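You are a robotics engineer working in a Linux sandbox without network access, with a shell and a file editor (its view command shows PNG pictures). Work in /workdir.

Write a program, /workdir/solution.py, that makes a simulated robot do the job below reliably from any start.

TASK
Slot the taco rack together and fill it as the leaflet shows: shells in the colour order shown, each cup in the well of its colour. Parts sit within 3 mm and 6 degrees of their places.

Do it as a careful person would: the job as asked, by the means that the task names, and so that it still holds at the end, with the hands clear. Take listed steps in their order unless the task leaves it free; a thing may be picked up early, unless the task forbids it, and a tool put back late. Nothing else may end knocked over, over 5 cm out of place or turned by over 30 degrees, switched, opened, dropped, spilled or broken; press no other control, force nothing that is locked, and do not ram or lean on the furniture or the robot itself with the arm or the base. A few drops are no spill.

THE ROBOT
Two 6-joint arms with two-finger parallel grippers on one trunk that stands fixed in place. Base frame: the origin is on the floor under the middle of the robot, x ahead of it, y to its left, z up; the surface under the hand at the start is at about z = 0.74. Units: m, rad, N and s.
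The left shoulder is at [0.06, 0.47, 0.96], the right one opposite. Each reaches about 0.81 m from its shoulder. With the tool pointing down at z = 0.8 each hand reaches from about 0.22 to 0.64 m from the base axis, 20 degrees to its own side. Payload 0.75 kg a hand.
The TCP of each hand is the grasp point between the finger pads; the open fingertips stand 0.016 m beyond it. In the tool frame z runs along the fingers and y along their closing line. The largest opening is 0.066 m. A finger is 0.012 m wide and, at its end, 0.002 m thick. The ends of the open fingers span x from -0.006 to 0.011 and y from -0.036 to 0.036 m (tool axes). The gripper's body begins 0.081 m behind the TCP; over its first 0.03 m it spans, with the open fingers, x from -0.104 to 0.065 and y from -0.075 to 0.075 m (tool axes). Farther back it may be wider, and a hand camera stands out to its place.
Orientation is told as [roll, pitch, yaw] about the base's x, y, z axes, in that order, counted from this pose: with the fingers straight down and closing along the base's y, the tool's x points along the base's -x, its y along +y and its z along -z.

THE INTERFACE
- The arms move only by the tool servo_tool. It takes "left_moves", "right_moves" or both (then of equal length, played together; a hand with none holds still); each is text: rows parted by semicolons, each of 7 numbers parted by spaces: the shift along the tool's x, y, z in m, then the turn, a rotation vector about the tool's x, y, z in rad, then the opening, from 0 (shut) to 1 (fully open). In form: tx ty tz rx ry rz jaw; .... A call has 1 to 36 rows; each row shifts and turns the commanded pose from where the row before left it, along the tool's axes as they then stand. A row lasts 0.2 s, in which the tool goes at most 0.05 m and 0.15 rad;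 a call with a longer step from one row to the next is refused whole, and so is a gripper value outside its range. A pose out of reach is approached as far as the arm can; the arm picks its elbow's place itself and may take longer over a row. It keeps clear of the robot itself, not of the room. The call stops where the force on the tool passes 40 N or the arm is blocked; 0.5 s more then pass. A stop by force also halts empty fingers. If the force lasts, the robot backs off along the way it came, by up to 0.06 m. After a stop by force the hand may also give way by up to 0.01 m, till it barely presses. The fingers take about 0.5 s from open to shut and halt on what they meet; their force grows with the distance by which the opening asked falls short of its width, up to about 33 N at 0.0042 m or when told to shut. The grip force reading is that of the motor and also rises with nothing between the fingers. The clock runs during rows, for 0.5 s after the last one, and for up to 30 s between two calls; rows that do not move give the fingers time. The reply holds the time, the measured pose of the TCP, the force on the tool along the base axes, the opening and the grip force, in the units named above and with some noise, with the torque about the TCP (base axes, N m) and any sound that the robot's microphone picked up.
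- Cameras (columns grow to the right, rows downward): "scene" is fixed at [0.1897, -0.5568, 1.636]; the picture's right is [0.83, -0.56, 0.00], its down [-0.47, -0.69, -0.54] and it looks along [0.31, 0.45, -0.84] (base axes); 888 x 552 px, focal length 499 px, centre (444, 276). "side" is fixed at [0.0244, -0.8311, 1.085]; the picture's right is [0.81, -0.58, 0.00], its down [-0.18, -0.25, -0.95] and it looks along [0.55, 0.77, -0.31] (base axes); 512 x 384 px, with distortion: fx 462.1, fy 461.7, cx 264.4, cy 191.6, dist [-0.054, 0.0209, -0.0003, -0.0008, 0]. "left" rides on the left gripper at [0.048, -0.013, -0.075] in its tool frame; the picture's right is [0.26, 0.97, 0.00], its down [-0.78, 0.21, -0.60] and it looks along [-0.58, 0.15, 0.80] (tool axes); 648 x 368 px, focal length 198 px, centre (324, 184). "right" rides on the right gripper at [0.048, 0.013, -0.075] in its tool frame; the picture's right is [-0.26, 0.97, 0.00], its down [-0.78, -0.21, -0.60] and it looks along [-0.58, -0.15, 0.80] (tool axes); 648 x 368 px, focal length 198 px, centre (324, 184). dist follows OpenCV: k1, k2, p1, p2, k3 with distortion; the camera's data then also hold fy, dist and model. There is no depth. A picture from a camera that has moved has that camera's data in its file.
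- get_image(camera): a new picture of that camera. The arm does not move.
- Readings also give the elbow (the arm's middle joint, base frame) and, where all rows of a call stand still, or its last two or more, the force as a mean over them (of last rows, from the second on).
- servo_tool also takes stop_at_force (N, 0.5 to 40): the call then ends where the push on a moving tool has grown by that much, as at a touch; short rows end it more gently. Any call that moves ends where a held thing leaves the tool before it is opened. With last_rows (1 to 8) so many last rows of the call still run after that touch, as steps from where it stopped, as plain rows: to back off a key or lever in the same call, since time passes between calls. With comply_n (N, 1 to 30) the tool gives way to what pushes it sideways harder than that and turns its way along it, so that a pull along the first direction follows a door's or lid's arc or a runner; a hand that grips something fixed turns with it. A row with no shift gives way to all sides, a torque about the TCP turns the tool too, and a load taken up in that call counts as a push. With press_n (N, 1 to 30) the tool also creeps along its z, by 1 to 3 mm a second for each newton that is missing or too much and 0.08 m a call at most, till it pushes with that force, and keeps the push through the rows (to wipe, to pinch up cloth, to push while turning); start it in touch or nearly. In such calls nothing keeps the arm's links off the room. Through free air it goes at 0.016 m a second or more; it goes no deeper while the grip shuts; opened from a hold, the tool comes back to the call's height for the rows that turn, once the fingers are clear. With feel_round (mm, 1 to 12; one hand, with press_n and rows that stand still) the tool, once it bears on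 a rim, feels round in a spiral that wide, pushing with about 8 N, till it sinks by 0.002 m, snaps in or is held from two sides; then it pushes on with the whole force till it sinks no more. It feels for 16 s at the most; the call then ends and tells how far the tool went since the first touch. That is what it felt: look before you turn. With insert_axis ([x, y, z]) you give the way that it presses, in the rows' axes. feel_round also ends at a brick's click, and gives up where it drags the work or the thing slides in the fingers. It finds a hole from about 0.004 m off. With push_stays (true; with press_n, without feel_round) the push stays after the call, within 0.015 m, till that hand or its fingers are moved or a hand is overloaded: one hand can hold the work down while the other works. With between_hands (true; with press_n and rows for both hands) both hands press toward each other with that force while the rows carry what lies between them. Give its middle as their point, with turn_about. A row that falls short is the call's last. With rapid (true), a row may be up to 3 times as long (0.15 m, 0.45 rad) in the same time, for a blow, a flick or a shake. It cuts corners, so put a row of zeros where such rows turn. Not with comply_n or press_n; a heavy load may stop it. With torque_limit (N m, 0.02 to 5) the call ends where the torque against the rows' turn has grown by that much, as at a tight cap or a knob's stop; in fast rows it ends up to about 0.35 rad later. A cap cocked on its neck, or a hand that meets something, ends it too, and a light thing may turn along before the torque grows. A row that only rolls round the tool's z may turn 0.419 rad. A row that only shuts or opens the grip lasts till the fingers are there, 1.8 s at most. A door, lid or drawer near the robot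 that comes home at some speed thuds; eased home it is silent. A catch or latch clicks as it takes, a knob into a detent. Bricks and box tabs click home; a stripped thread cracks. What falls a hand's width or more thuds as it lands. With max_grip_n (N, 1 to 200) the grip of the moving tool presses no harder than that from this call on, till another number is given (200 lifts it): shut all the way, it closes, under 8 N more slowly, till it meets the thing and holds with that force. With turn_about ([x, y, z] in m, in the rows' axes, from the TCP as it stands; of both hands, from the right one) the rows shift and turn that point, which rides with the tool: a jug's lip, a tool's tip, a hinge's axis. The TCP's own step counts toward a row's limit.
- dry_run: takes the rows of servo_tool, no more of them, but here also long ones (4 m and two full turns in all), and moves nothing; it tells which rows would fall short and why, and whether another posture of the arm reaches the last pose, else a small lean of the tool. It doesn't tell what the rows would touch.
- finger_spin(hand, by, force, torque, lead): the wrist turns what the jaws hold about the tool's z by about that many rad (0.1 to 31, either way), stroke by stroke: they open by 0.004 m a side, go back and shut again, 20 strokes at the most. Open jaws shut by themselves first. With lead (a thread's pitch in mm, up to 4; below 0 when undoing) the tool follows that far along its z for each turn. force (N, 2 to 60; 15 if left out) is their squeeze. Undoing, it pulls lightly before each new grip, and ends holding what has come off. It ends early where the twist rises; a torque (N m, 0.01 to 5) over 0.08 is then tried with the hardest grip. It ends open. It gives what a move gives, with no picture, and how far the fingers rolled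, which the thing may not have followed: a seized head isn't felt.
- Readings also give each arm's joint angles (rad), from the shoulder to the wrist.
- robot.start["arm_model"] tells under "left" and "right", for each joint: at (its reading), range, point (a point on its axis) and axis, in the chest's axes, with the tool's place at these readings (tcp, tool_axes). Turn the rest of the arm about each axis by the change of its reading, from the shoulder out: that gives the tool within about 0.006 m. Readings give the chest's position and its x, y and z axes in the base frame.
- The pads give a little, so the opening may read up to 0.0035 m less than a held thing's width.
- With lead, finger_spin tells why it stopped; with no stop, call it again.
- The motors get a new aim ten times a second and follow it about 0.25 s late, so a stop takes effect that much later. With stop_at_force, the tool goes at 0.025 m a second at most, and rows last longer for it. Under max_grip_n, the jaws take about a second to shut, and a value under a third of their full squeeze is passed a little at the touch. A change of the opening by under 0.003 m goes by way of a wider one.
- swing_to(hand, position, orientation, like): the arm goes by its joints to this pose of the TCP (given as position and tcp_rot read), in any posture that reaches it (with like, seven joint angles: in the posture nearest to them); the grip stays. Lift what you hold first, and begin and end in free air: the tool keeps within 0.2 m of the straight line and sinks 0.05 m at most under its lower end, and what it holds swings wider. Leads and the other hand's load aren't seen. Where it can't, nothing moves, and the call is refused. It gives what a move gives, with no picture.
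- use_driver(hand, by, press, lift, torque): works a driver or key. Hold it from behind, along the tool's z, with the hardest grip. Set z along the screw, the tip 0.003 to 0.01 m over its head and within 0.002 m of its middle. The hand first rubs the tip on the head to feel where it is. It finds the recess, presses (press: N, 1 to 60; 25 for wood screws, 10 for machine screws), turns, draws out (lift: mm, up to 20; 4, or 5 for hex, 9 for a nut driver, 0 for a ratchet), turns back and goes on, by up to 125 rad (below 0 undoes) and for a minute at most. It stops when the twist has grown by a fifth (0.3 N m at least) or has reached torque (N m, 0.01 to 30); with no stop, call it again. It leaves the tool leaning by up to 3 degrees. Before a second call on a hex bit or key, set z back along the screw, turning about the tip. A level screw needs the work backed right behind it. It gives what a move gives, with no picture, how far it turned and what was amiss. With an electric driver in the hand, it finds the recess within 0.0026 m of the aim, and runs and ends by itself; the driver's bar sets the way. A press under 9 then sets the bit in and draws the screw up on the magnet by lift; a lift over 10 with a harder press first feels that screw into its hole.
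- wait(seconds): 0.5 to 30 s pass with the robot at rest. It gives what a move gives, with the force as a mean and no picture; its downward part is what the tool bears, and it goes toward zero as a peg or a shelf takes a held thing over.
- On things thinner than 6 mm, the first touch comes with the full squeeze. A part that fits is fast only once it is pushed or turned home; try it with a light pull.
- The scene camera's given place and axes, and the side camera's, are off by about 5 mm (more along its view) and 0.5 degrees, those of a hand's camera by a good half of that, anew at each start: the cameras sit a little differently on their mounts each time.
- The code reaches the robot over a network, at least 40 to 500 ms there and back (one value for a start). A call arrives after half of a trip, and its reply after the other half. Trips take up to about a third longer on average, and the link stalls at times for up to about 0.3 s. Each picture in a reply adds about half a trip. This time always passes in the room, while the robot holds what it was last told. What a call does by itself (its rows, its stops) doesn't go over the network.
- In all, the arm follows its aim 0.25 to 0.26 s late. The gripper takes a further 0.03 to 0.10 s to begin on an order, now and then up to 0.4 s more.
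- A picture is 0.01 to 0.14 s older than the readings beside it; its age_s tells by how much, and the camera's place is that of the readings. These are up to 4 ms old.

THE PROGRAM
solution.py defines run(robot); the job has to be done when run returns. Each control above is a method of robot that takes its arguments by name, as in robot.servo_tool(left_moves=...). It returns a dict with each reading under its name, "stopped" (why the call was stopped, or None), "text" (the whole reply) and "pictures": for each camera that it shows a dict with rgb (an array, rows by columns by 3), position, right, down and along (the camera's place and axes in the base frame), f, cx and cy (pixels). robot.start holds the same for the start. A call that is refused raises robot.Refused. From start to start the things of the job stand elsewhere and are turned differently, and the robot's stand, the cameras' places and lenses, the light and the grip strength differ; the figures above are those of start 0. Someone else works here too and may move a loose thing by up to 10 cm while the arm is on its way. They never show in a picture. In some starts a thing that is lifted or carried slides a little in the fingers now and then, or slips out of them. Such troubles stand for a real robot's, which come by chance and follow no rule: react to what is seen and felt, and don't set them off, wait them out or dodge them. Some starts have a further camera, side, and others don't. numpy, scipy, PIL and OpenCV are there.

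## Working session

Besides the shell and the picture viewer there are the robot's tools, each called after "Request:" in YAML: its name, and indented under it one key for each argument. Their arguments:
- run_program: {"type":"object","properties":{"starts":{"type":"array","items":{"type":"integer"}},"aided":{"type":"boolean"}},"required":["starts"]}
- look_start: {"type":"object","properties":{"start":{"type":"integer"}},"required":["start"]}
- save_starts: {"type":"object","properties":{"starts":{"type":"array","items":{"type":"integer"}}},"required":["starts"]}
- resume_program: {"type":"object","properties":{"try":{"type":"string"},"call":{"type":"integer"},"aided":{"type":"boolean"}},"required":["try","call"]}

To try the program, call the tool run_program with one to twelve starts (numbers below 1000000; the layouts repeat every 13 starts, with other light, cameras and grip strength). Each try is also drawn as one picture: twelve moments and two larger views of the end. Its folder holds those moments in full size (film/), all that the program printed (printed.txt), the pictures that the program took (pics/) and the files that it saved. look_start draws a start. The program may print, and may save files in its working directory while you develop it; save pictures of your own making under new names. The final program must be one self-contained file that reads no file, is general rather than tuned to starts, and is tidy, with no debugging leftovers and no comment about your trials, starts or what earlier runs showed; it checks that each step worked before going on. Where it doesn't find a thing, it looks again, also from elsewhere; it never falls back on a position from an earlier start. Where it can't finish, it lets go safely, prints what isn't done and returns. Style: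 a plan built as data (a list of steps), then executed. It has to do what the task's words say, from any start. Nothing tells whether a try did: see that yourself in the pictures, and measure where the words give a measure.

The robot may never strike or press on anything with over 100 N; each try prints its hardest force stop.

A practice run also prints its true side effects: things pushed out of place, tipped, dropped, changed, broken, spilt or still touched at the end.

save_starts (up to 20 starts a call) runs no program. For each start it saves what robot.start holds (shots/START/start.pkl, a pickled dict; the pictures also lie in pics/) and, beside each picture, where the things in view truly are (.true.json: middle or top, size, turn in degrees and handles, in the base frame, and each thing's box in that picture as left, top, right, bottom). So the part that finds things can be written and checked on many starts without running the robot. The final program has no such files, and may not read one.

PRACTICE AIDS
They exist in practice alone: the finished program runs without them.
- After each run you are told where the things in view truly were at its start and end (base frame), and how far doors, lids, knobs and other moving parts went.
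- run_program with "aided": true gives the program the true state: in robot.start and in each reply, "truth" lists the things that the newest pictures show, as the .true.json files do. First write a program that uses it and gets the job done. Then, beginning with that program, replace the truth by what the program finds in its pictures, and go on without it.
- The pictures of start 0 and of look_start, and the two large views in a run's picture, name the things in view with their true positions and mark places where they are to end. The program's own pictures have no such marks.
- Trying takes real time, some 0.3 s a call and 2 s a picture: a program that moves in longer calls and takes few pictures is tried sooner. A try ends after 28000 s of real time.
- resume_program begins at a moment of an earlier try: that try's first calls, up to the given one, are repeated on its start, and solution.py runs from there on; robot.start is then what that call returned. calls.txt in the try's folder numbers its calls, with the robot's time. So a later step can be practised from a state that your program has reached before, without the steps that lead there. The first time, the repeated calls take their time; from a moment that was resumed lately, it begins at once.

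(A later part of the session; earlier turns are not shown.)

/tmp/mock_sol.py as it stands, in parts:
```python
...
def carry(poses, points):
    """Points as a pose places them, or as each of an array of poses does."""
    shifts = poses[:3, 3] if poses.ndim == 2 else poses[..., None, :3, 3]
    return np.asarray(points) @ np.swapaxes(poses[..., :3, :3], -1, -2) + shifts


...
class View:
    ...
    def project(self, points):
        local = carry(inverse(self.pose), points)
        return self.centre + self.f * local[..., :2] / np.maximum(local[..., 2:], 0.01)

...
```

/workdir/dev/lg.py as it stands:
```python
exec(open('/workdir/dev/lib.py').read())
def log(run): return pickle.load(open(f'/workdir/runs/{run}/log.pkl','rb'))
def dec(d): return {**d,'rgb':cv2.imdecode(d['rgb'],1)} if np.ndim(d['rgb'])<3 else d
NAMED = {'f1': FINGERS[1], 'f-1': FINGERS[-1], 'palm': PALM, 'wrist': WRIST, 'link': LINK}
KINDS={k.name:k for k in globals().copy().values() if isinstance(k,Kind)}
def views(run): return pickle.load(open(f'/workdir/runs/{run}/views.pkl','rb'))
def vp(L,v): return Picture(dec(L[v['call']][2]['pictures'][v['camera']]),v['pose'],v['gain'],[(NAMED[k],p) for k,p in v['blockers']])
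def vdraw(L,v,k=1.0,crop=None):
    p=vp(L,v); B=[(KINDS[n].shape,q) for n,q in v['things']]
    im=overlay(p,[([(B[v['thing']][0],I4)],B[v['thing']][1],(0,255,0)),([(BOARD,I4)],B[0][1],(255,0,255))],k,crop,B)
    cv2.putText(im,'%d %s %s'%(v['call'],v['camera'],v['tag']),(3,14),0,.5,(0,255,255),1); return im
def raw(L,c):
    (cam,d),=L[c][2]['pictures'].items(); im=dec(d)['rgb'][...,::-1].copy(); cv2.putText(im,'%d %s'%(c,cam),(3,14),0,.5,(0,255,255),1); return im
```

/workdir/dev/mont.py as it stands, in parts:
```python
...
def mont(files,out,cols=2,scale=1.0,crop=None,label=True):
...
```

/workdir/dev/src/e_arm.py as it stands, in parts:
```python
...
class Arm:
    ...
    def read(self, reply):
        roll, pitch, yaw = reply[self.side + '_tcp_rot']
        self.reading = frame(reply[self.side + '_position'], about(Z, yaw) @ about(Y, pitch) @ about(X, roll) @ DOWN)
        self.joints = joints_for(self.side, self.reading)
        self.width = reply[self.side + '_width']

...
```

```bash
cd /workdir/runs; sed -n '/STEP set in the outer/,$p' 024_start1/notes.txt | head -62 | cut -c1-190
```

```text
[98 270s] STEP set in the outer cross foot
[98 270s] pick cross foot left cost 0.27 grip 4 [57.4 16.5]
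[100 282s]   fit l holder merit 0.50 sup 0.71 296 [-1.  -0.7 -0.7][-0.1 -0.   0.2] T[ 2  1 -1] y0 t0
[100 282s]   cand holder 0.49 [57 18] T[2 1 0] y0 t0 | 0.36 [62 18] T[52  0  0] y-0 t0
[100 282s]   fit l holder merit 0.50 sup 0.71 294 [-0.  -0.1 -0.7][-0.1 -0.   0. ] T[ 2  1 -1] y0 t0
[100 282s]   fit l holder merit 0.35 sup 0.42 193 [-0.1 -0.1 -0.3][ 0.  0. -0.] T[52  0  0] y-0 t0
[100 282s]   fit l holder merit 0.14 sup 0.31 83 [-0.1  0.1 -0.2][0. 0. 0.] T[-2 70  0] y-0 t0
[102 288s]   fit l holder merit 0.52 sup 0.62 216 [ 0.1  0.5 -0.9][-0.2 -0.   0. ] T[ 2  1 -1] y0 t0
[102 288s]   cand holder 0.52 [57 18] T[2 1 0] y0 t0 | 0.34 [52 19] T[-48   1   0] y-0 t0
[102 288s]   fit l holder merit 0.51 sup 0.61 214 [ 0.  -0.  -0.9][-0.2 -0.  -0. ] T[ 2  1 -1] y0 t0
[102 288s]   fit l holder merit 0.35 sup 0.46 139 [ 0.  -0.  -1.1][ 0.  -0.1 -0. ] T[-48   1  -1] y-0 t0
[102 288s]   fit l holder merit 0.04 sup 0.17 50 [ 0.3  0.3 -0.7][ 0.  -0.1  0.3] T[20 69 -1] y0 t0
[102 288s]   meas cross foot 1 sup 0.46 d [ 0.2  0.1 -0. ][0.1 0.  0.1]  T[ 2  2 -1] y0 t0 B T[-4  2 -2] y0 t0
[104 298s]   settle l 2 [-0.1 -0.8 -0.4][-0.  -0.2  0. ] bias [ 1.7 -0.4  2. ][-0.  -0.3  0.1]
[106 302s]   shut 3.70 [-0.1 -0.4  0.2][ 0.2 -0.1 -0.1]
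[108 304s]   meas cross foot 1 sup 0.70 d [ 0.9  0.3 -0.1][ 0.2 -0.5  0.1]  T[3 1 0] y0 t0 B T[-4  2 -2] y0 t0
[108 304s] SET_IN
[110 309s] watch True range 0.37 [ -7.8 -32.2  16.3]
[112 309s]   meas cross foot 2 sup 0.68 d [-0.   0.6  0.8][0.2 0.2 0.8] seat [-1.   2.2 29.5][-3.8  0.7  0.1] T[4 1 1] y1 t4 B T[0 4 0] y1 t0
[115 318s]   settle l 3 [-0.8 -0.   0.4][ 0.2 -0.  -0.1] bias [ 0.9 -1.3  2. ][-0.  -0.1  0. ]
[117 318s]   meas cross foot 2 sup 0.68 d [0.5 0.1 0.3][ 0.1 -0.5 -0.2] seat [-0.5 -2.  14.9][-3.8 -0.7 -0.7] T[4 0 0] y-0 t4 B T[0 3 0] y0 t0
[117 318s] lower
[120 322s]   meas cross foot 2 sup 0.80 d [-0.4  0.4 -3.8][0.5 0.6 0.1] seat [ 1.7  0.  -3.2][0.1 0.1 0.1] T[ 3  0 -4] y1 t0 B T[0 3 0] y0 t0
[120 322s] lowered True
[123 325s]   meas cross foot 2 sup 0.73 d [ 0.1 -0.1 -0.6][-0.6 -0.1  0.1] seat [-0.6 -0.8 10.6][-0.7  0.9  0.2] T[ 3  1 -4] y1 t0 B T[-1  3 -2] y1 t0
[125 330s]   settle l 2 [-0.   0.1  1. ][ 0.2 -0.1 -0.1] bias [ 1.4 -1.7  2. ][ 0.  -0.3 -0.1]
[127 330s]   meas cross foot 2 sup 0.70 d [ 0.8 -0.3  3.8][-0.6 -1.6 -0. ] seat [ 0.7 -1.  18.1][-3.8 -1.5 -0.1] T[4 1 0] y0 t3 B T[-1  3 -1] y1 t0
[127 330s] lower
[130 335s]   meas cross foot 2 sup 0.77 d [-0.3  0.7 -3.9][0.5 1.2 0.2] seat [ 1.8  0.2 -3.2][1.3 0.5 0.1] T[ 3  1 -4] y1 t1 B T[-1  3  0] y1 t0
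[130 335s] lowered True
[133 338s]   meas cross foot 2 sup 0.73 d [0.  0.6 4. ][ 0.8 -1.1  0.2] seat [ 1.8  0.  16. ][ 1.4 -0.3  0.4] T[3 1 0] y1 t1 B T[-1  3 -1] y1 t0
[134 342s]   settle l 1 [ 0.1 -0.5  0.6][-0.  -0.2 -0.3] bias [ 1.4 -1.7  2. ][ 0.  -0.3 -0.1]
[136 342s]   meas cross foot 2 sup 0.78 d [0.2 0.1 0.7][ 0.1 -0.1 -0.1] seat [-0.1 -2.  14.8][-4.4 -0.5 -0.3] T[4 1 1] y-0 t5 B T[0 3 0] y0 t0
[136 342s] lower
[139 347s]   meas cross foot 2 sup 0.68 d [-1.1  0.2  0.3][0.8 0.5 0. ] seat [ 5.9 -2.9  7.9][ 0.3 -0.7 -0.3] T[2 0 0] y0 t0 B T[0 2 0] y0 t0
[142 355s]   meas cross foot 2 sup 0.67 d [-0.6  0.1  0.4][0.6 0.2 0.3] seat [ 5.1 -3.8  8.2][-0.8 -0.8 -0.2] T[2 1 1] y0 t1 B T[0 2 0] y0 t0
[142 355s] lowered False
[145 358s]   meas cross foot 2 sup 0.80 d [-0.7  0.3 -0.9][0.9 0.2 0. ] seat [ 2.1 -1.4 17.5][-0.   0.1  0. ] T[ 2  1 -1] y0 t1 B T[ 0  1 -1] y0 t0
[147 364s]   settle l 2 [0.7 0.2 0.3][ 0.1 -0.1  0.2] bias [ 1.8 -2.2  1.8][ 0.1 -0.2  0.2]
[149 364s]   meas cross foot 2 sup 0.70 d [1.9 0.1 0.6][ 0.2 -0.3 -0.1] seat [ 0.7 -1.  14.1][-4.4 -0.4  0.2] T[3 0 1] y0 t5 B T[0 3 0] y0 t0
[149 364s] lower
[152 368s]   meas cross foot 2 sup 0.74 d [-0.2  0.5 -3.2][ 1.1  0.8 -0.1] seat [ 1.6  0.4 -2.3][1.1 0.3 0.1] T[ 3  1 -3] y0 t0 B T[0 3 0] y0 t0
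[152 368s] lowered True
[153 371s] PRINT set in the outer cross foot: the cross foot would not go in
[155 374s]   meas cross foot 1 sup 0.88 d [ 0.7  0.5 -0.2][ 0.7 -1.1 -0.1]  T[ 4  1 -3] y-0 t0 B T[-1  3  0] y0 t0
[156 377s] RECOVERED
[156 377s] SET_IN
[158 384s] watch True range 0.30 [-20.8 -17.2  12.3]
[160 384s]   meas cross foot 2 sup 0.74 d [-0.8 -0.2  3. ][-0.3  0.6  0.1] seat [-1.5 -1.2 31.3][-4.3  1.1  0.7] T[3 0 2] y0 t5 B T[0 3 1] y-0 t0
[161 387s]   settle l 1 [ 0.1  0.3 -1. ][ 0.5  0.1 -0.1] bias [ 1.8 -2.2  1.8][ 0.1 -0.2  0.2]
[163 387s]   meas cross foot 2 sup 0.75 d [-0.2  0.9  0.7][-0.   0.5  1.4] seat [ 0.5 -0.4 14.5][-3.6  0.5  0.7] T[3 1 1] y2 t4 B T[-1  3  0] y0 t0
[164 391s]   settle l 1 [-0.  -0.4  0.8][ 0.1 -0.1  0.1] bias [ 1.8 -2.2  1.8][ 0.1 -0.2  0.2]
[166 391s]   meas cross foot 2 sup 0.82 d [ 0.2  0.7 -4.2][0.4 0.9 0.6] seat [ 0.5 -2.2 10.3][-3.5  0.8 -0.7] T[ 4  1 -3] y0 t4 B T[0 3 0] y0 t0
[166 391s] lower
[169 396s]   meas cross foot 2 sup 0.82 d [ 0.4  0.7 -1.2][-0.6 -1.8  1.5] seat [ 1.8  0.3 -1.8][-0.7 -2.1  1.3] T[ 3  1 -4] y1 t3 B T[-1  3  0] y-0 t0
[169 396s] lowered True
[169 396s] let go
[176 404s]   meas cross foot 2 sup 0.84 d [-3.5 -0.1 -2.2][-0.3  3.2 -0.4] seat [-0.  -0.6 -3.8][-0.8  1.   0.8] T[ 2  0 -4] y1 t0 B T[0 2 0] y1 t0
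[176 404s] PRINT set in the outer cross foot: the cross foot does not sit well
[179 410s] RECOVERED
[179 410s] pick cross foot left cost 0.00 grip 3 [38.8  7.7]
[181 412s]   fit l board merit 0.87 sup 0.92 313 [-0.1 -0.9  0.1][-0.1  0.2 -0. ] T[1 2 0] y1 t0
```

```bash
cd /workdir/dev && export OMP_NUM_THREADS=1 OPENBLAS_NUM_THREADS=1 && cat >> lg.py <<'E'
def zoom(L,v,size=(430,300),margin=1.25):
    p=vp(L,v); n,q=v['things'][v['thing']]; px=p.project(carry(q,KINDS[n].shape.corners)); px=np.clip(px,0,p.size); c=(px.min(0)+px.max(0))/2
    k=min(np.array(size)/(np.ptp(px,axis=0)*margin+20)); h=np.array(size)/k/2; c=np.clip(c,np.minimum(h,p.size/2),np.maximum(p.size-h,p.size/2)); lo=np.maximum(c-h,0); im=vdraw(L,v,k,(*lo,*(c+h)))
    out=np.zeros((size[1],size[0],3),np.uint8); im=im[:size[1],:size[0]]; out[:im.shape[0],:im.shape[1]]=im; return out
def sheet(run,calls,cols=3,**k):
    L=log(run); V=views(run); mont([zoom(L,[v for v in V if v['call']==c][-1],**k) for c in calls],'/workdir/dev/v/a.png',cols)
E
python -c "
exec(open('lg.py').read()); sheet('024_start1',[116,119,165,117,120,166])"; sed -n '/STEP set in a yellow/,$p' ../runs/024_start9/notes.txt | head -34 | cut -c1-190
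```

```text
[299 587s] STEP set in a yellow shell in bay 1
[299 587s] pick yellow shell left cost 0.00 grip 0 [23.9  5.4]
[301 592s]   fit l yellow shell merit 0.73 sup 0.74 84 [-1.5  0.1 -0.1][-0.   0.   1.4] T[ 2  0 -1] y1 t0
[303 594s]   fit l yellow shell merit 0.66 sup 0.62 86 [-0.1 -0.6 -0.5][-0.  -0.   0.1] T[ 2  0 -1] y2 t0
[304 596s]   settle l 1 [ 0.5 -0.5  0.7][-0.2 -0.2  0.4] bias [ 1.7 -1.2  1.9][-0.1 -0.1 -0.1]
[306 600s]   shut 32.00 [ 0.6  0.3 -1.9][ 0.2  0.1 -0.1]
[308 602s]   meas yellow shell 1 sup 0.80 d [ 3.4  0.2 -1.6][-0.9 -2.1 -1. ]  T[ 1  1 -9] y-0 t1 B T[-4  1  0] y1 t0
[308 602s] SET_IN
[310 610s] watch True range 0.35 [ 10.6 -33.1   6.5]
[312 610s]   meas yellow shell 2 sup 0.70 d [-2.4  0.3  5.1][ 0.6  0.8 -0.3] seat [-2.2  1.4 58.9][ 1.2 -1.5  0.5] T[-1  1 -1] y0 t1 B T[-2  1  0] y1 t0
[313 614s]   settle l 1 [ 0.3 -0.2 -0.1][-0.1 -0.1  0.3] bias [ 1.7 -1.2  1.9][-0.1 -0.1 -0.1]
[315 614s]   meas yellow shell 2 sup 0.73 d [0.7 1.  1.3][ 1.1 -2.5 -0. ] seat [ 0.6  0.2 39.3][ 1.6 -3.9  0.7] T[-1  2  1] y0 t1 B T[-3  1  1] y1 t0
[315 614s] lower
[318 618s]   meas yellow shell 2 sup 0.72 d [-1.3  0.4 -1.1][ 0.8  2.  -0.5] seat [-0.8 -1.1  8.2][ 0.9 -1.8  0.2] T[-2  1 -1] y-0 t1 B T[-3  1  0] y1 t0
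[321 621s]   meas yellow shell 2 sup 0.79 d [0.4 0.5 2.7][ 1.1 -0.9 -0.5] seat [-0.2 -0.8 -1. ][ 1.2 -2.7  0.2] T[-2  2 -1] y-0 t0 B T[-3  1  0] y1 t0
[324 626s]   meas yellow shell 2 sup 0.72 d [0.7 1.5 2.4][ 1.4  0.1 -0.3] seat [-0.  -0.9 -0.9][ 1.3 -2.6  0.4] T[-1  2 -1] y0 t0 B T[-3  1  0] y1 t0
[324 626s] lowered False
[327 630s]   meas yellow shell 2 sup 0.85 d [ 0.2  1.3 -3. ][1.3 3.1 0.5] seat [ 1.5 -0.  38.6][1.3 0.6 1. ] T[0 3 1] y1 t0 B T[-3  0  0] y1 t0
[329 635s]   settle l 2 [-0.4  0.5  0.3][ 0.1 -0.2 -0.1] bias [ 1.3 -0.5  2.2][ 0.  -0.  -0.4]
[331 635s]   meas yellow shell 2 sup 0.86 d [0.8 1.8 0.6][ 1.7 -0.7  0.8] seat [ 0.1  0.9 38.7][ 2.  -0.5  0.2] T[1 3 2] y1 t0 B T[-3  1  0] y1 t0
[331 635s] lower
[334 639s]   meas yellow shell 2 sup 0.83 d [-0.8  1.4 -1.3][1.5 0.1 0.4] seat [-0.6  1.1  7.9][ 1.9 -0.3 -0.6] T[1 2 0] y1 t0 B T[-3  1  0] y1 t0
[337 642s]   meas yellow shell 2 sup 0.67 d [ 0.1 -0.2  4. ][-0.1 -2.3  0.5] seat [-1.1  0.2 -0.8][ 0.5 -2.3 -0.3] T[-1  2 -1] y2 t0 B T[-3  1  0] y1 t0
[337 642s] lowered True
[340 645s]   meas yellow shell 2 sup 0.70 d [-0.5  1.7 -3.7][ 1.9 -0.6  0.2] seat [ 0.3  0.8 39.6][ 2.2 -3.2 -0.2] T[ 0  3 -1] y1 t0 B T[-3  0 -1] y1 t0
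[344 654s]   settle l 4 [ 0.4 -0.  -0.4][ 0.1  0.  -0.2] bias [ 1.8 -2.2  4.1][-0.4 -0.1 -0.1]
[346 654s]   meas yellow shell 2 sup 0.74 d [-1.2  0.4 -1.6][ 0.7 -1.8 -0.7] seat [-1.1 -1.1 35.5][ 1.  -4.9 -1. ] T[-3  1 -1] y-0 t1 B T[-3  1  0] y1 t0
[350 664s]   settle l 4 [ 0.3 -0.   0.6][-0.1 -0.1 -0.2] bias [1.6 0.2 2.6][-0.1  0.  -0.3]
[352 664s]   meas yellow shell 2 sup 0.66 d [ 0.1  0.5 -0.1][ 0.8 -1.8 -0.7] seat [ 0.5 -0.  38.3][ 0.8 -6.9 -0.3] T[-4  1 -1] y-0 t0 B T[-3  1  0] y1 t0
[352 664s] lower
[355 668s]   meas yellow shell 2 sup 0.77 d [-0.4  0.3 -0.5][ 0.7  3.8 -0.5] seat [0.  1.5 8. ][ 0.8 -2.9  0. ] T[-2  2 -2] y-0 t0 B T[-3  1  0] y1 t0
[358 671s]   meas yellow shell 2 sup 0.73 d [0.1 0.1 3.2][ 0.7  0.2 -0.4] seat [-0.1  1.4 -0.9][ 0.9 -2.7  0. ] T[-2  1 -1] y-0 t0 B T[-3  1  0] y1 t0
[361 676s]   meas yellow shell 2 sup 0.79 d [-0.7  0.2  1.7][ 0.6 -0.6  0.2] seat [-0.3  1.5 -1.8][ 0.7 -3.4  0.2] T[-3  3 -2] y1 t0 B T[-3  1  0] y1 t0
[361 676s] lowered False
```

```bash
cd /workdir/dev; wc -l src/*.py hook.py; cat src/i_job.py
```

```text
   113 src/a_geo.py
   121 src/b_shape.py
   100 src/c_kit.py
   329 src/d_vision.py
   290 src/e_arm.py
   180 src/f_things.py
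   214 src/g_plan.py
   285 src/h_bench.py
   337 src/i_job.py
   161 hook.py
  2130 total


# ---------------------------------------------------------------- the job

SPOTS = grid((0.24, 0.5), (-0.42, 0.43), 0.025)
WIGGLE = np.array([(0, 1.5), (0, -1.5), (1.5, 0), (-1.5, 0), (0, 0)]) * MM
GOOD_ENOUGH = (2.3 * MM, 4.8 * DEG)
TUG_COST = 25.0
ELBOW_ROOM = Shape(prism(circle(0.2, count=8), 0, 0.1))


class Job(Bench):
    def __init__(self, robot):
        super().__init__(robot)
        self.filled = {}
        self.hauls = 0

    def open_seats(self):
        return [seat for seat in SEATS if seat.name not in self.filled]

    def spare_parts(self):
        return [thing for thing in self.parts if thing not in self.filled.values()]

    # ------------------------------------------------------------ taking and leaving

    def close_in(self, arm, thing, grip, jaws, top):
        """Bring the open fingers to a grip on a thing, looking at it from above and from just over its top."""
        root, tool = thing.root, thing.pose @ grip
        arm.set_jaws(OPEN, wait=False)
        self.travel(arm, within_reach(arm.side, raised(tool @ frame((0.02, 0, -0.04)), 0.06)), [tool])
        moved = self.sight(arm, arm.look(), root, ROUGHLY)
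        if norm(moved[:2]) > 0.02 or abs(moved[5]) * (len(root.kind.twins) < 3) > 10 * DEG:
            raise Trouble(f'the {root.kind.name} has been moved')
        out = Z * (top + 0.012 - carry(grip, TIP)[2])
        arm.set_jaws(jaws, wait=False)
        for _ in range(3):
            above = frame(out) @ thing.pose @ grip
            arm.shift(above)
            picture = arm.look()
            moved = self.sight(arm, picture, root, NEARLY)
            if norm(moved[:2]) > 0.02:
                raise Trouble(f'the {root.kind.name} has been moved')
            if thing is not root:
                self.measure(thing, [picture], freedom(thing.pose, thing.pose, [2 * MM, 0.7 * MM, 0.5 * MM, DEG, 0.3 * DEG, 0.3 * DEG]))
            if norm(moved[:2]) < 5 * MM:
                break
        tool = thing.pose @ grip
        arm.settle(frame(out) @ tool, 1.2 * MM)
        arm.shift(tool, 0.008)
        if norm(gap(arm.pose, tool)[:3]) > 5 * MM:
            arm.shift(frame(out) @ tool)
            raise Trouble(f'the fingers met something on the way to the {thing.kind.name}')

    def pick(self, thing, choice):
        arm, kind = self.arms[choice.side], thing.kind
        self.close_in(arm, thing, choice.tool, kind.jaws, 2 * kind.middle[2])
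        arm.set_jaws(kind.cradle)
        if not kind.widths[0] < arm.width < kind.widths[1]:
            raise Trouble(f'the fingers missed the {kind.name}')
        thing.place, thing.bearer = inverse(kind.grips.held[choice.grip]), arm
        arm.shift(within_reach(arm.side, raised(arm.goal, 0.055 if kind.cradle else 0.04)), 0.01)
        if not self.holds(arm, thing):
            raise Trouble(f'the {kind.name} did not come up')
        return arm

    def measure_load(self, arm, thing, pictures):
        thing.place = squared(thing.place)
        pads = frame(carry(arm.pose, TIP), thing.pose[:3, :3])
        play = freedom(thing.pose, pads, thing.kind.play * np.repeat([MM, DEG], 3))
        return self.measure(thing, pictures, np.c_[play, arm.wobble(thing.pose, 0.4)])

    def holds(self, arm, thing):
        """Whether the hand has the thing: the opening tells, but what hangs loosely must also be seen."""
        support = self.measure_load(arm, thing, [arm.look()])
        return thing.kind.widths[0] < arm.width < thing.kind.widths[1] and (support > LIKELY or not thing.kind.cradle)

    def grip_on(self, thing):
        """The tool's pose in a held thing's frame. What hangs can't be levelled by the hand, so it counts as level."""
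        tool = thing.bearer.goal
        pose = tool @ thing.place
        return inverse(flat(*pose[:3, 3], yaw_of(pose)) if thing.kind.cradle else pose) @ tool

    def best_twin(self, arm, thing, pose):
        """The pose, or its twin, at which the arm best leaves what it holds."""
        poses = pose @ thing.kind.twins
        costs = awkwardness(arm.side, poses @ self.grip_on(thing), thing.kind.release, FURNITURE + self.bodies(thing))
        if np.isinf(costs.min()):
            costs = strain(arm.side, poses @ self.grip_on(thing), spare=0.5)
        if np.isinf(costs.min()):
            raise Trouble(f'the {arm.side} arm cannot leave the {thing.kind.name} there')
        return poses[costs.argmin()]

    def let_go(self, arm, thing, bearer):
        if not thing.kind.cradle:
            arm.relax()
        thing.put(thing.pose, bearer)
        for jaws, rise in ((thing.kind.release, 0.012), (thing.kind.jaws, 0.038)):
            arm.set_jaws(jaws)
            arm.shift(within_reach(arm.side, raised(arm.goal, rise)), 0.008)

    def put_down(self, arm, thing, pose):
        tool = self.best_twin(arm, thing, pose) @ self.grip_on(thing)
        self.travel(arm, within_reach(arm.side, raised(tool, 0.025)), [tool])
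        arm.shift(raised(tool, -7 * MM if thing.kind.cradle else -3 * MM), 0.006)
        self.let_go(arm, thing, None)
        thing.place = level(thing.place)

    def tug(self, thing, side, tug):
        """Swing a shell round by its end."""
        arm = self.arms[side]
        self.close_in(arm, thing, tug[0], OPEN, 2 * thing.kind.middle[2])
        arm.shift(thing.pose @ tug[1], 0.007)
        arm.shift(thing.pose @ between(*tug[:2], 0.85), 0.007)
        thing.place = level(thing.pose @ tug[2])
        arm.shift(within_reach(side, raised(arm.goal, 0.08)), 0.015)
        self.sight(arm, arm.look(), thing, ROUGHLY * 1.5)

    def stop_over(self, thing, end, reserved=()):
        """(cost, spot) of the best bare place on the table for a thing on its way to a pose."""
        ring = np.vstack([circle(radius, count=12) for radius in (0.03, 0.06)])
        points = np.array([at_height(ring + spot, TABLE) for spot in SPOTS])
        bare = lookup(self.scene.tone('table'), self.scene.project(points)) > 0.3
        bare |= ~self.scene.shows(points.reshape(-1, 3)).reshape(bare.shape)
        bodies = FURNITURE + self.bodies(thing)
        return best_stopover(thing.kind, thing.pose, end, SPOTS[bare.mean(1) > 0.85], bodies, reserved)

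    def move_aside(self, thing, spot):
        arm = self.pick(thing, best_carry(thing.kind, thing.pose, spot, FURNITURE + self.bodies(thing)))
        self.put_down(arm, thing, spot)

    # ------------------------------------------------------------ sliding the board

    def pull(self, haul):
        arm, (grip, jaws, _) = self.arms[haul.side], haul.pinch
        self.close_in(arm, self.board, grip, jaws, BOARD_TOP + 0.01)
        if norm(gap(self.board.pose, haul.way[0])[:2]) < 0.01:
            arm.set_jaws(0)
            if not 0.009 < arm.width < 0.032:
                raise Trouble('the fingers missed the board')
            if self.in_the_way(self.other(arm), haul.way @ grip, hand_points(jaws)):
                self.park(self.other(arm))
            for leg in np.array_split(haul.way[1:haul.steps + 1], (haul.steps + 3) // 4):
                board, hand = level(self.board.pose), arm.pose
                stops = [arm.goal] + [within_reach(arm.side, pose @ inverse(board) @ arm.goal) for pose in leg]
                arm.follow([pose for a, b in zip(stops, stops[1:]) for pose in steady_line(a, b, 0.009)])
                self.board.place = level(arm.pose @ inverse(hand) @ board)
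                self.sight(arm, arm.look(), self.board, NEARLY * (1, 1, 0, 0, 0, 4))
                if np.linalg.norm(carry(self.board.pose, BOARD.corners) - carry(leg[-1], BOARD.corners), axis=1).max() > 0.04:
                    break
            arm.relax()
            arm.set_jaws(jaws)
        arm.shift(within_reach(arm.side, raised(arm.goal, 0.08)))
        arm.set_jaws(OPEN)
        self.sight(arm, arm.look(), self.board, ROUGHLY)

    def bring_board(self):
        """Slide the board to where the arms can fill it, first moving aside what stands in its way."""
        for _ in range(8):
            self.survey()
            haul = plan_haul(self.board, self.open_seats(), self.spare_parts(), [self.holder, *self.bystanders], self.hauls)
            self.hauls += 1
            if haul is None:
                return
            for thing in haul.in_the_way:
                spot = self.stop_over(thing, haul.way[-1] @ seat_for(thing).place, [(BOARD, pose) for pose in haul.way])[1]
                if spot is None:
                    raise Trouble(f'there is no room to move the {thing.kind.name} aside')
                self.move_aside(thing, spot)
            self.pull(haul)

    # ------------------------------------------------------------ setting parts in

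    def fetch(self, seat):
        """Take a part for a seat, by way of a stop on the table if that is much easier; returns the arm that has it."""
        for _ in range(8):
            end = self.board.pose @ seat.place
            things = [thing for thing in self.spare_parts() if thing.kind is seat.kind]
            things = [thing for thing in things if thing.bearer is self.board] or things
            options = [(best_carry(seat.kind, thing.pose, end, FURNITURE + self.bodies(thing)), thing) for thing in things]
            choice, thing = min(options, key=lambda option: option[0].cost)
            if choice.cost > 2 * PARKING_COST and seat.kind.stands and self.ease(things, end, choice.cost):
                continue
            if np.isfinite(choice.cost):
                return self.pick(thing, choice)
            if not any(self.make_room(thing) for thing in things):
                self.bring_board()
        raise Trouble(f'no arm could take a {seat.kind.name} to its place')

    def ease(self, things, end, to_beat):
        """Move one of the things to where it is easier to take to a pose, if that pays; tells whether it did."""
        (cost, spot), thing = min(((self.stop_over(thing, end), thing) for thing in things), key=lambda option: option[0][0])
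        if min(cost + PARKING_COST, to_beat) > TUG_COST and thing.kind.cradle:
            options = [(*best_tug(thing, FURNITURE + self.bodies(thing)), thing) for thing in things if thing.bearer is None]
            tug_cost, side, tug, shell = min(options, key=lambda option: option[0], default=(np.inf,) * 4)
            if tug_cost + 2 * PARKING_COST < min(cost + PARKING_COST, to_beat):
                self.tug(shell, side, tug)
                return True
        if cost + PARKING_COST < to_beat:
            self.move_aside(thing, spot)
            return True
        return False

    def make_room(self, thing):
        """Move a loose thing away from one that can't be got at; tells whether there was one to move."""
        around = (ELBOW_ROOM, level(thing.pose))
        if np.isfinite(min(taking(side, thing.kind, thing.pose, FURNITURE + self.bodies(thing)).min() for side in SHOULDERS)):
            return False
        loose = [other for other in self.spare_parts() if other.bearer is None and other is not thing]
        for other in sorted(loose, key=lambda other: norm(gap(other.pose, thing.pose)[:3])):
            if clearance(carry(other.pose, other.kind.points), [around]) < 0:
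                spot = self.stop_over(other, self.board.pose @ seat_for(other).place, [around])[1]
                if spot is not None:
                    self.move_aside(other, spot)
                    return True
        return False

    def check_load(self, arm, thing, watchers):
        """Measure where the held part is; returns its pose in the board's frame."""
        if self.measure_load(arm, thing, self.pictures_of_rack([*watchers, arm])) < LIKELY and not self.holds(arm, thing):
            raise Trouble(f'the {thing.kind.name} is not in the fingers')
        return inverse(self.board.pose) @ thing.pose

    def tool_for(self, thing, place):
        return self.board.pose @ place @ self.grip_on(thing)

    def line_up(self, arm, thing, watchers, place):
        self.check_load(arm, thing, watchers)
        for _ in range(3):
            arm.settle(self.tool_for(thing, place), 0.7 * MM)
            seen = self.check_load(arm, thing, watchers)
            miss = carry(inverse(place) @ seen, thing.kind.sole) - thing.kind.sole
            if abs(miss[:, :2]).max() < 1.3 * MM and (thing.kind.cradle or np.ptp(miss[:, 2]) < 3 * MM):
                return

    def lower(self, arm, thing, watchers, place):
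        """Take a part down through its stages, wiggling it where it catches; tells whether it went all the way."""
        def sunk(stage):
            return carry(inverse(place) @ self.check_load(arm, thing, watchers), thing.kind.sole)[:, 2].max() < stage.gate

        def go(offsets, pace):
            stops = [arm.goal] + [self.tool_for(thing, place @ offset) for offset in offsets]
            arm.follow([pose for a, b in zip(stops, stops[1:]) for pose in steady_line(a, b, pace)])

        for stage in thing.kind.stages:
            go(stage.way, 3 * MM)
            if not sunk(stage):
                sole = carry(inverse(self.board.pose @ place) @ thing.pose, thing.kind.sole)[:, 2].mean()
                go([frame((x, y, max(sole - 6 * MM, stage.way[-1][2, 3]))) for x, y in WIGGLE] + [stage.way[-1]], 1 * MM)
                if not sunk(stage):
                    return False
        return True

    def set_in(self, arm, thing, seat):
        """Set the held part in its seat, with the other hand's camera watching, and let it go there."""
        kind = thing.kind
        place = inverse(self.board.pose) @ self.best_twin(arm, thing, self.board.pose @ seat.place)
        tools = [self.tool_for(thing, place @ offset) for offset in (raised(kind.hover, 0.015), SAME)]
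        self.travel(arm, tools[0], tools)
        sweep = [body for tool in (tools[1], raised(tools[0], 0.03)) for body in hand_bodies(kind.release, tool)]
        watcher = self.other(arm)
        watchers = [watcher] if self.watch(watcher, thing, self.board.pose @ place @ between(SAME, kind.hover, 0.5), sweep) else []
        for _ in range(4):
            self.line_up(arm, thing, watchers, place @ kind.hover)
            if self.lower(arm, thing, watchers, place):
                distance, angle = misplacement(kind, inverse(self.board.pose) @ thing.pose, place)
                if distance < GOOD_ENOUGH[0] and angle < GOOD_ENOUGH[1]:
                    self.let_go(arm, thing, self.board)
                    return watchers
            arm.shift(raised(arm.goal, kind.hover[2, 3] + 5 * MM), 0.008)
        raise Trouble(f'the {kind.name} would not go in')

    def sits(self, thing, seat, pictures):
        sizes = [1.5 * MM, 1.5 * MM, 1.5 * MM, 2 * DEG, 1.5 * DEG, 1 * DEG]
        support = self.measure(thing, pictures, freedom(thing.pose, thing.pose @ frame(thing.kind.middle), sizes))
        distance, angle = misplacement(thing.kind, thing.place, seat.place)
        return support > LIKELY and distance < GOOD_ENOUGH[0] and angle < GOOD_ENOUGH[1]

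    def install(self, seat):
        self.survey()
        holding = [arm for arm in self.arms.values() if self.load(arm)]
        if holding and self.load(holding[0]).kind is not seat.kind:
            raise Trouble('a hand is not free')
        arm = holding[0] if holding else self.fetch(seat)
        thing = self.load(arm)
        watchers = self.set_in(arm, thing, seat)
        if not self.sits(thing, seat, self.pictures_of_rack([*watchers, arm])):
            raise Trouble(f'the {thing.kind.name} does not sit well')
        self.filled[seat.name] = thing

    def withdraw(self):
        for arm in self.arms.values():
            self.park(arm)

    def recover(self):
        """After trouble, get the hands into free air and note what they still hold."""
        for arm in self.arms.values():
            load = self.load(arm)
            if not load and arm.width < 0.058:
                arm.set_jaws(arm.width + 0.008)
            self.lift_clear(arm)
            if load and not self.holds(arm, load):
                load.put(level(load.pose), None)
                load.lost = True
            if not arm.on_track:
                arm.swing(arm.pose)


Step = namedtuple('Step', 'name action arguments', defaults=[()])
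TRIES = 5
PLAN = [
    Step('calibrate on the board', Job.calibrate),
    Step('bring the board within reach', Job.bring_board),
    *(Step(f'set in {seat.name}', Job.install, (seat,)) for seat in SEATS),
    Step('take the hands away', Job.withdraw),
]


def carry_out(job, step):
    """Do a step, trying again after trouble; tells whether it was done."""
    for attempt in range(TRIES):
        try:
            if attempt:
                job.recover()
            step.action(job, *step.arguments)
            return True
        except (Trouble, job.robot.Refused) as trouble:
            print(f'{step.name}: {trouble}')
    return False


def run(robot):
    job = Job(robot)
    for index, step in enumerate(PLAN):
        if not carry_out(job, step):
            print('Not done: ' + '; '.join(step.name for step in PLAN[index:]))
            return
    print('The taco rack is built and filled.')
```

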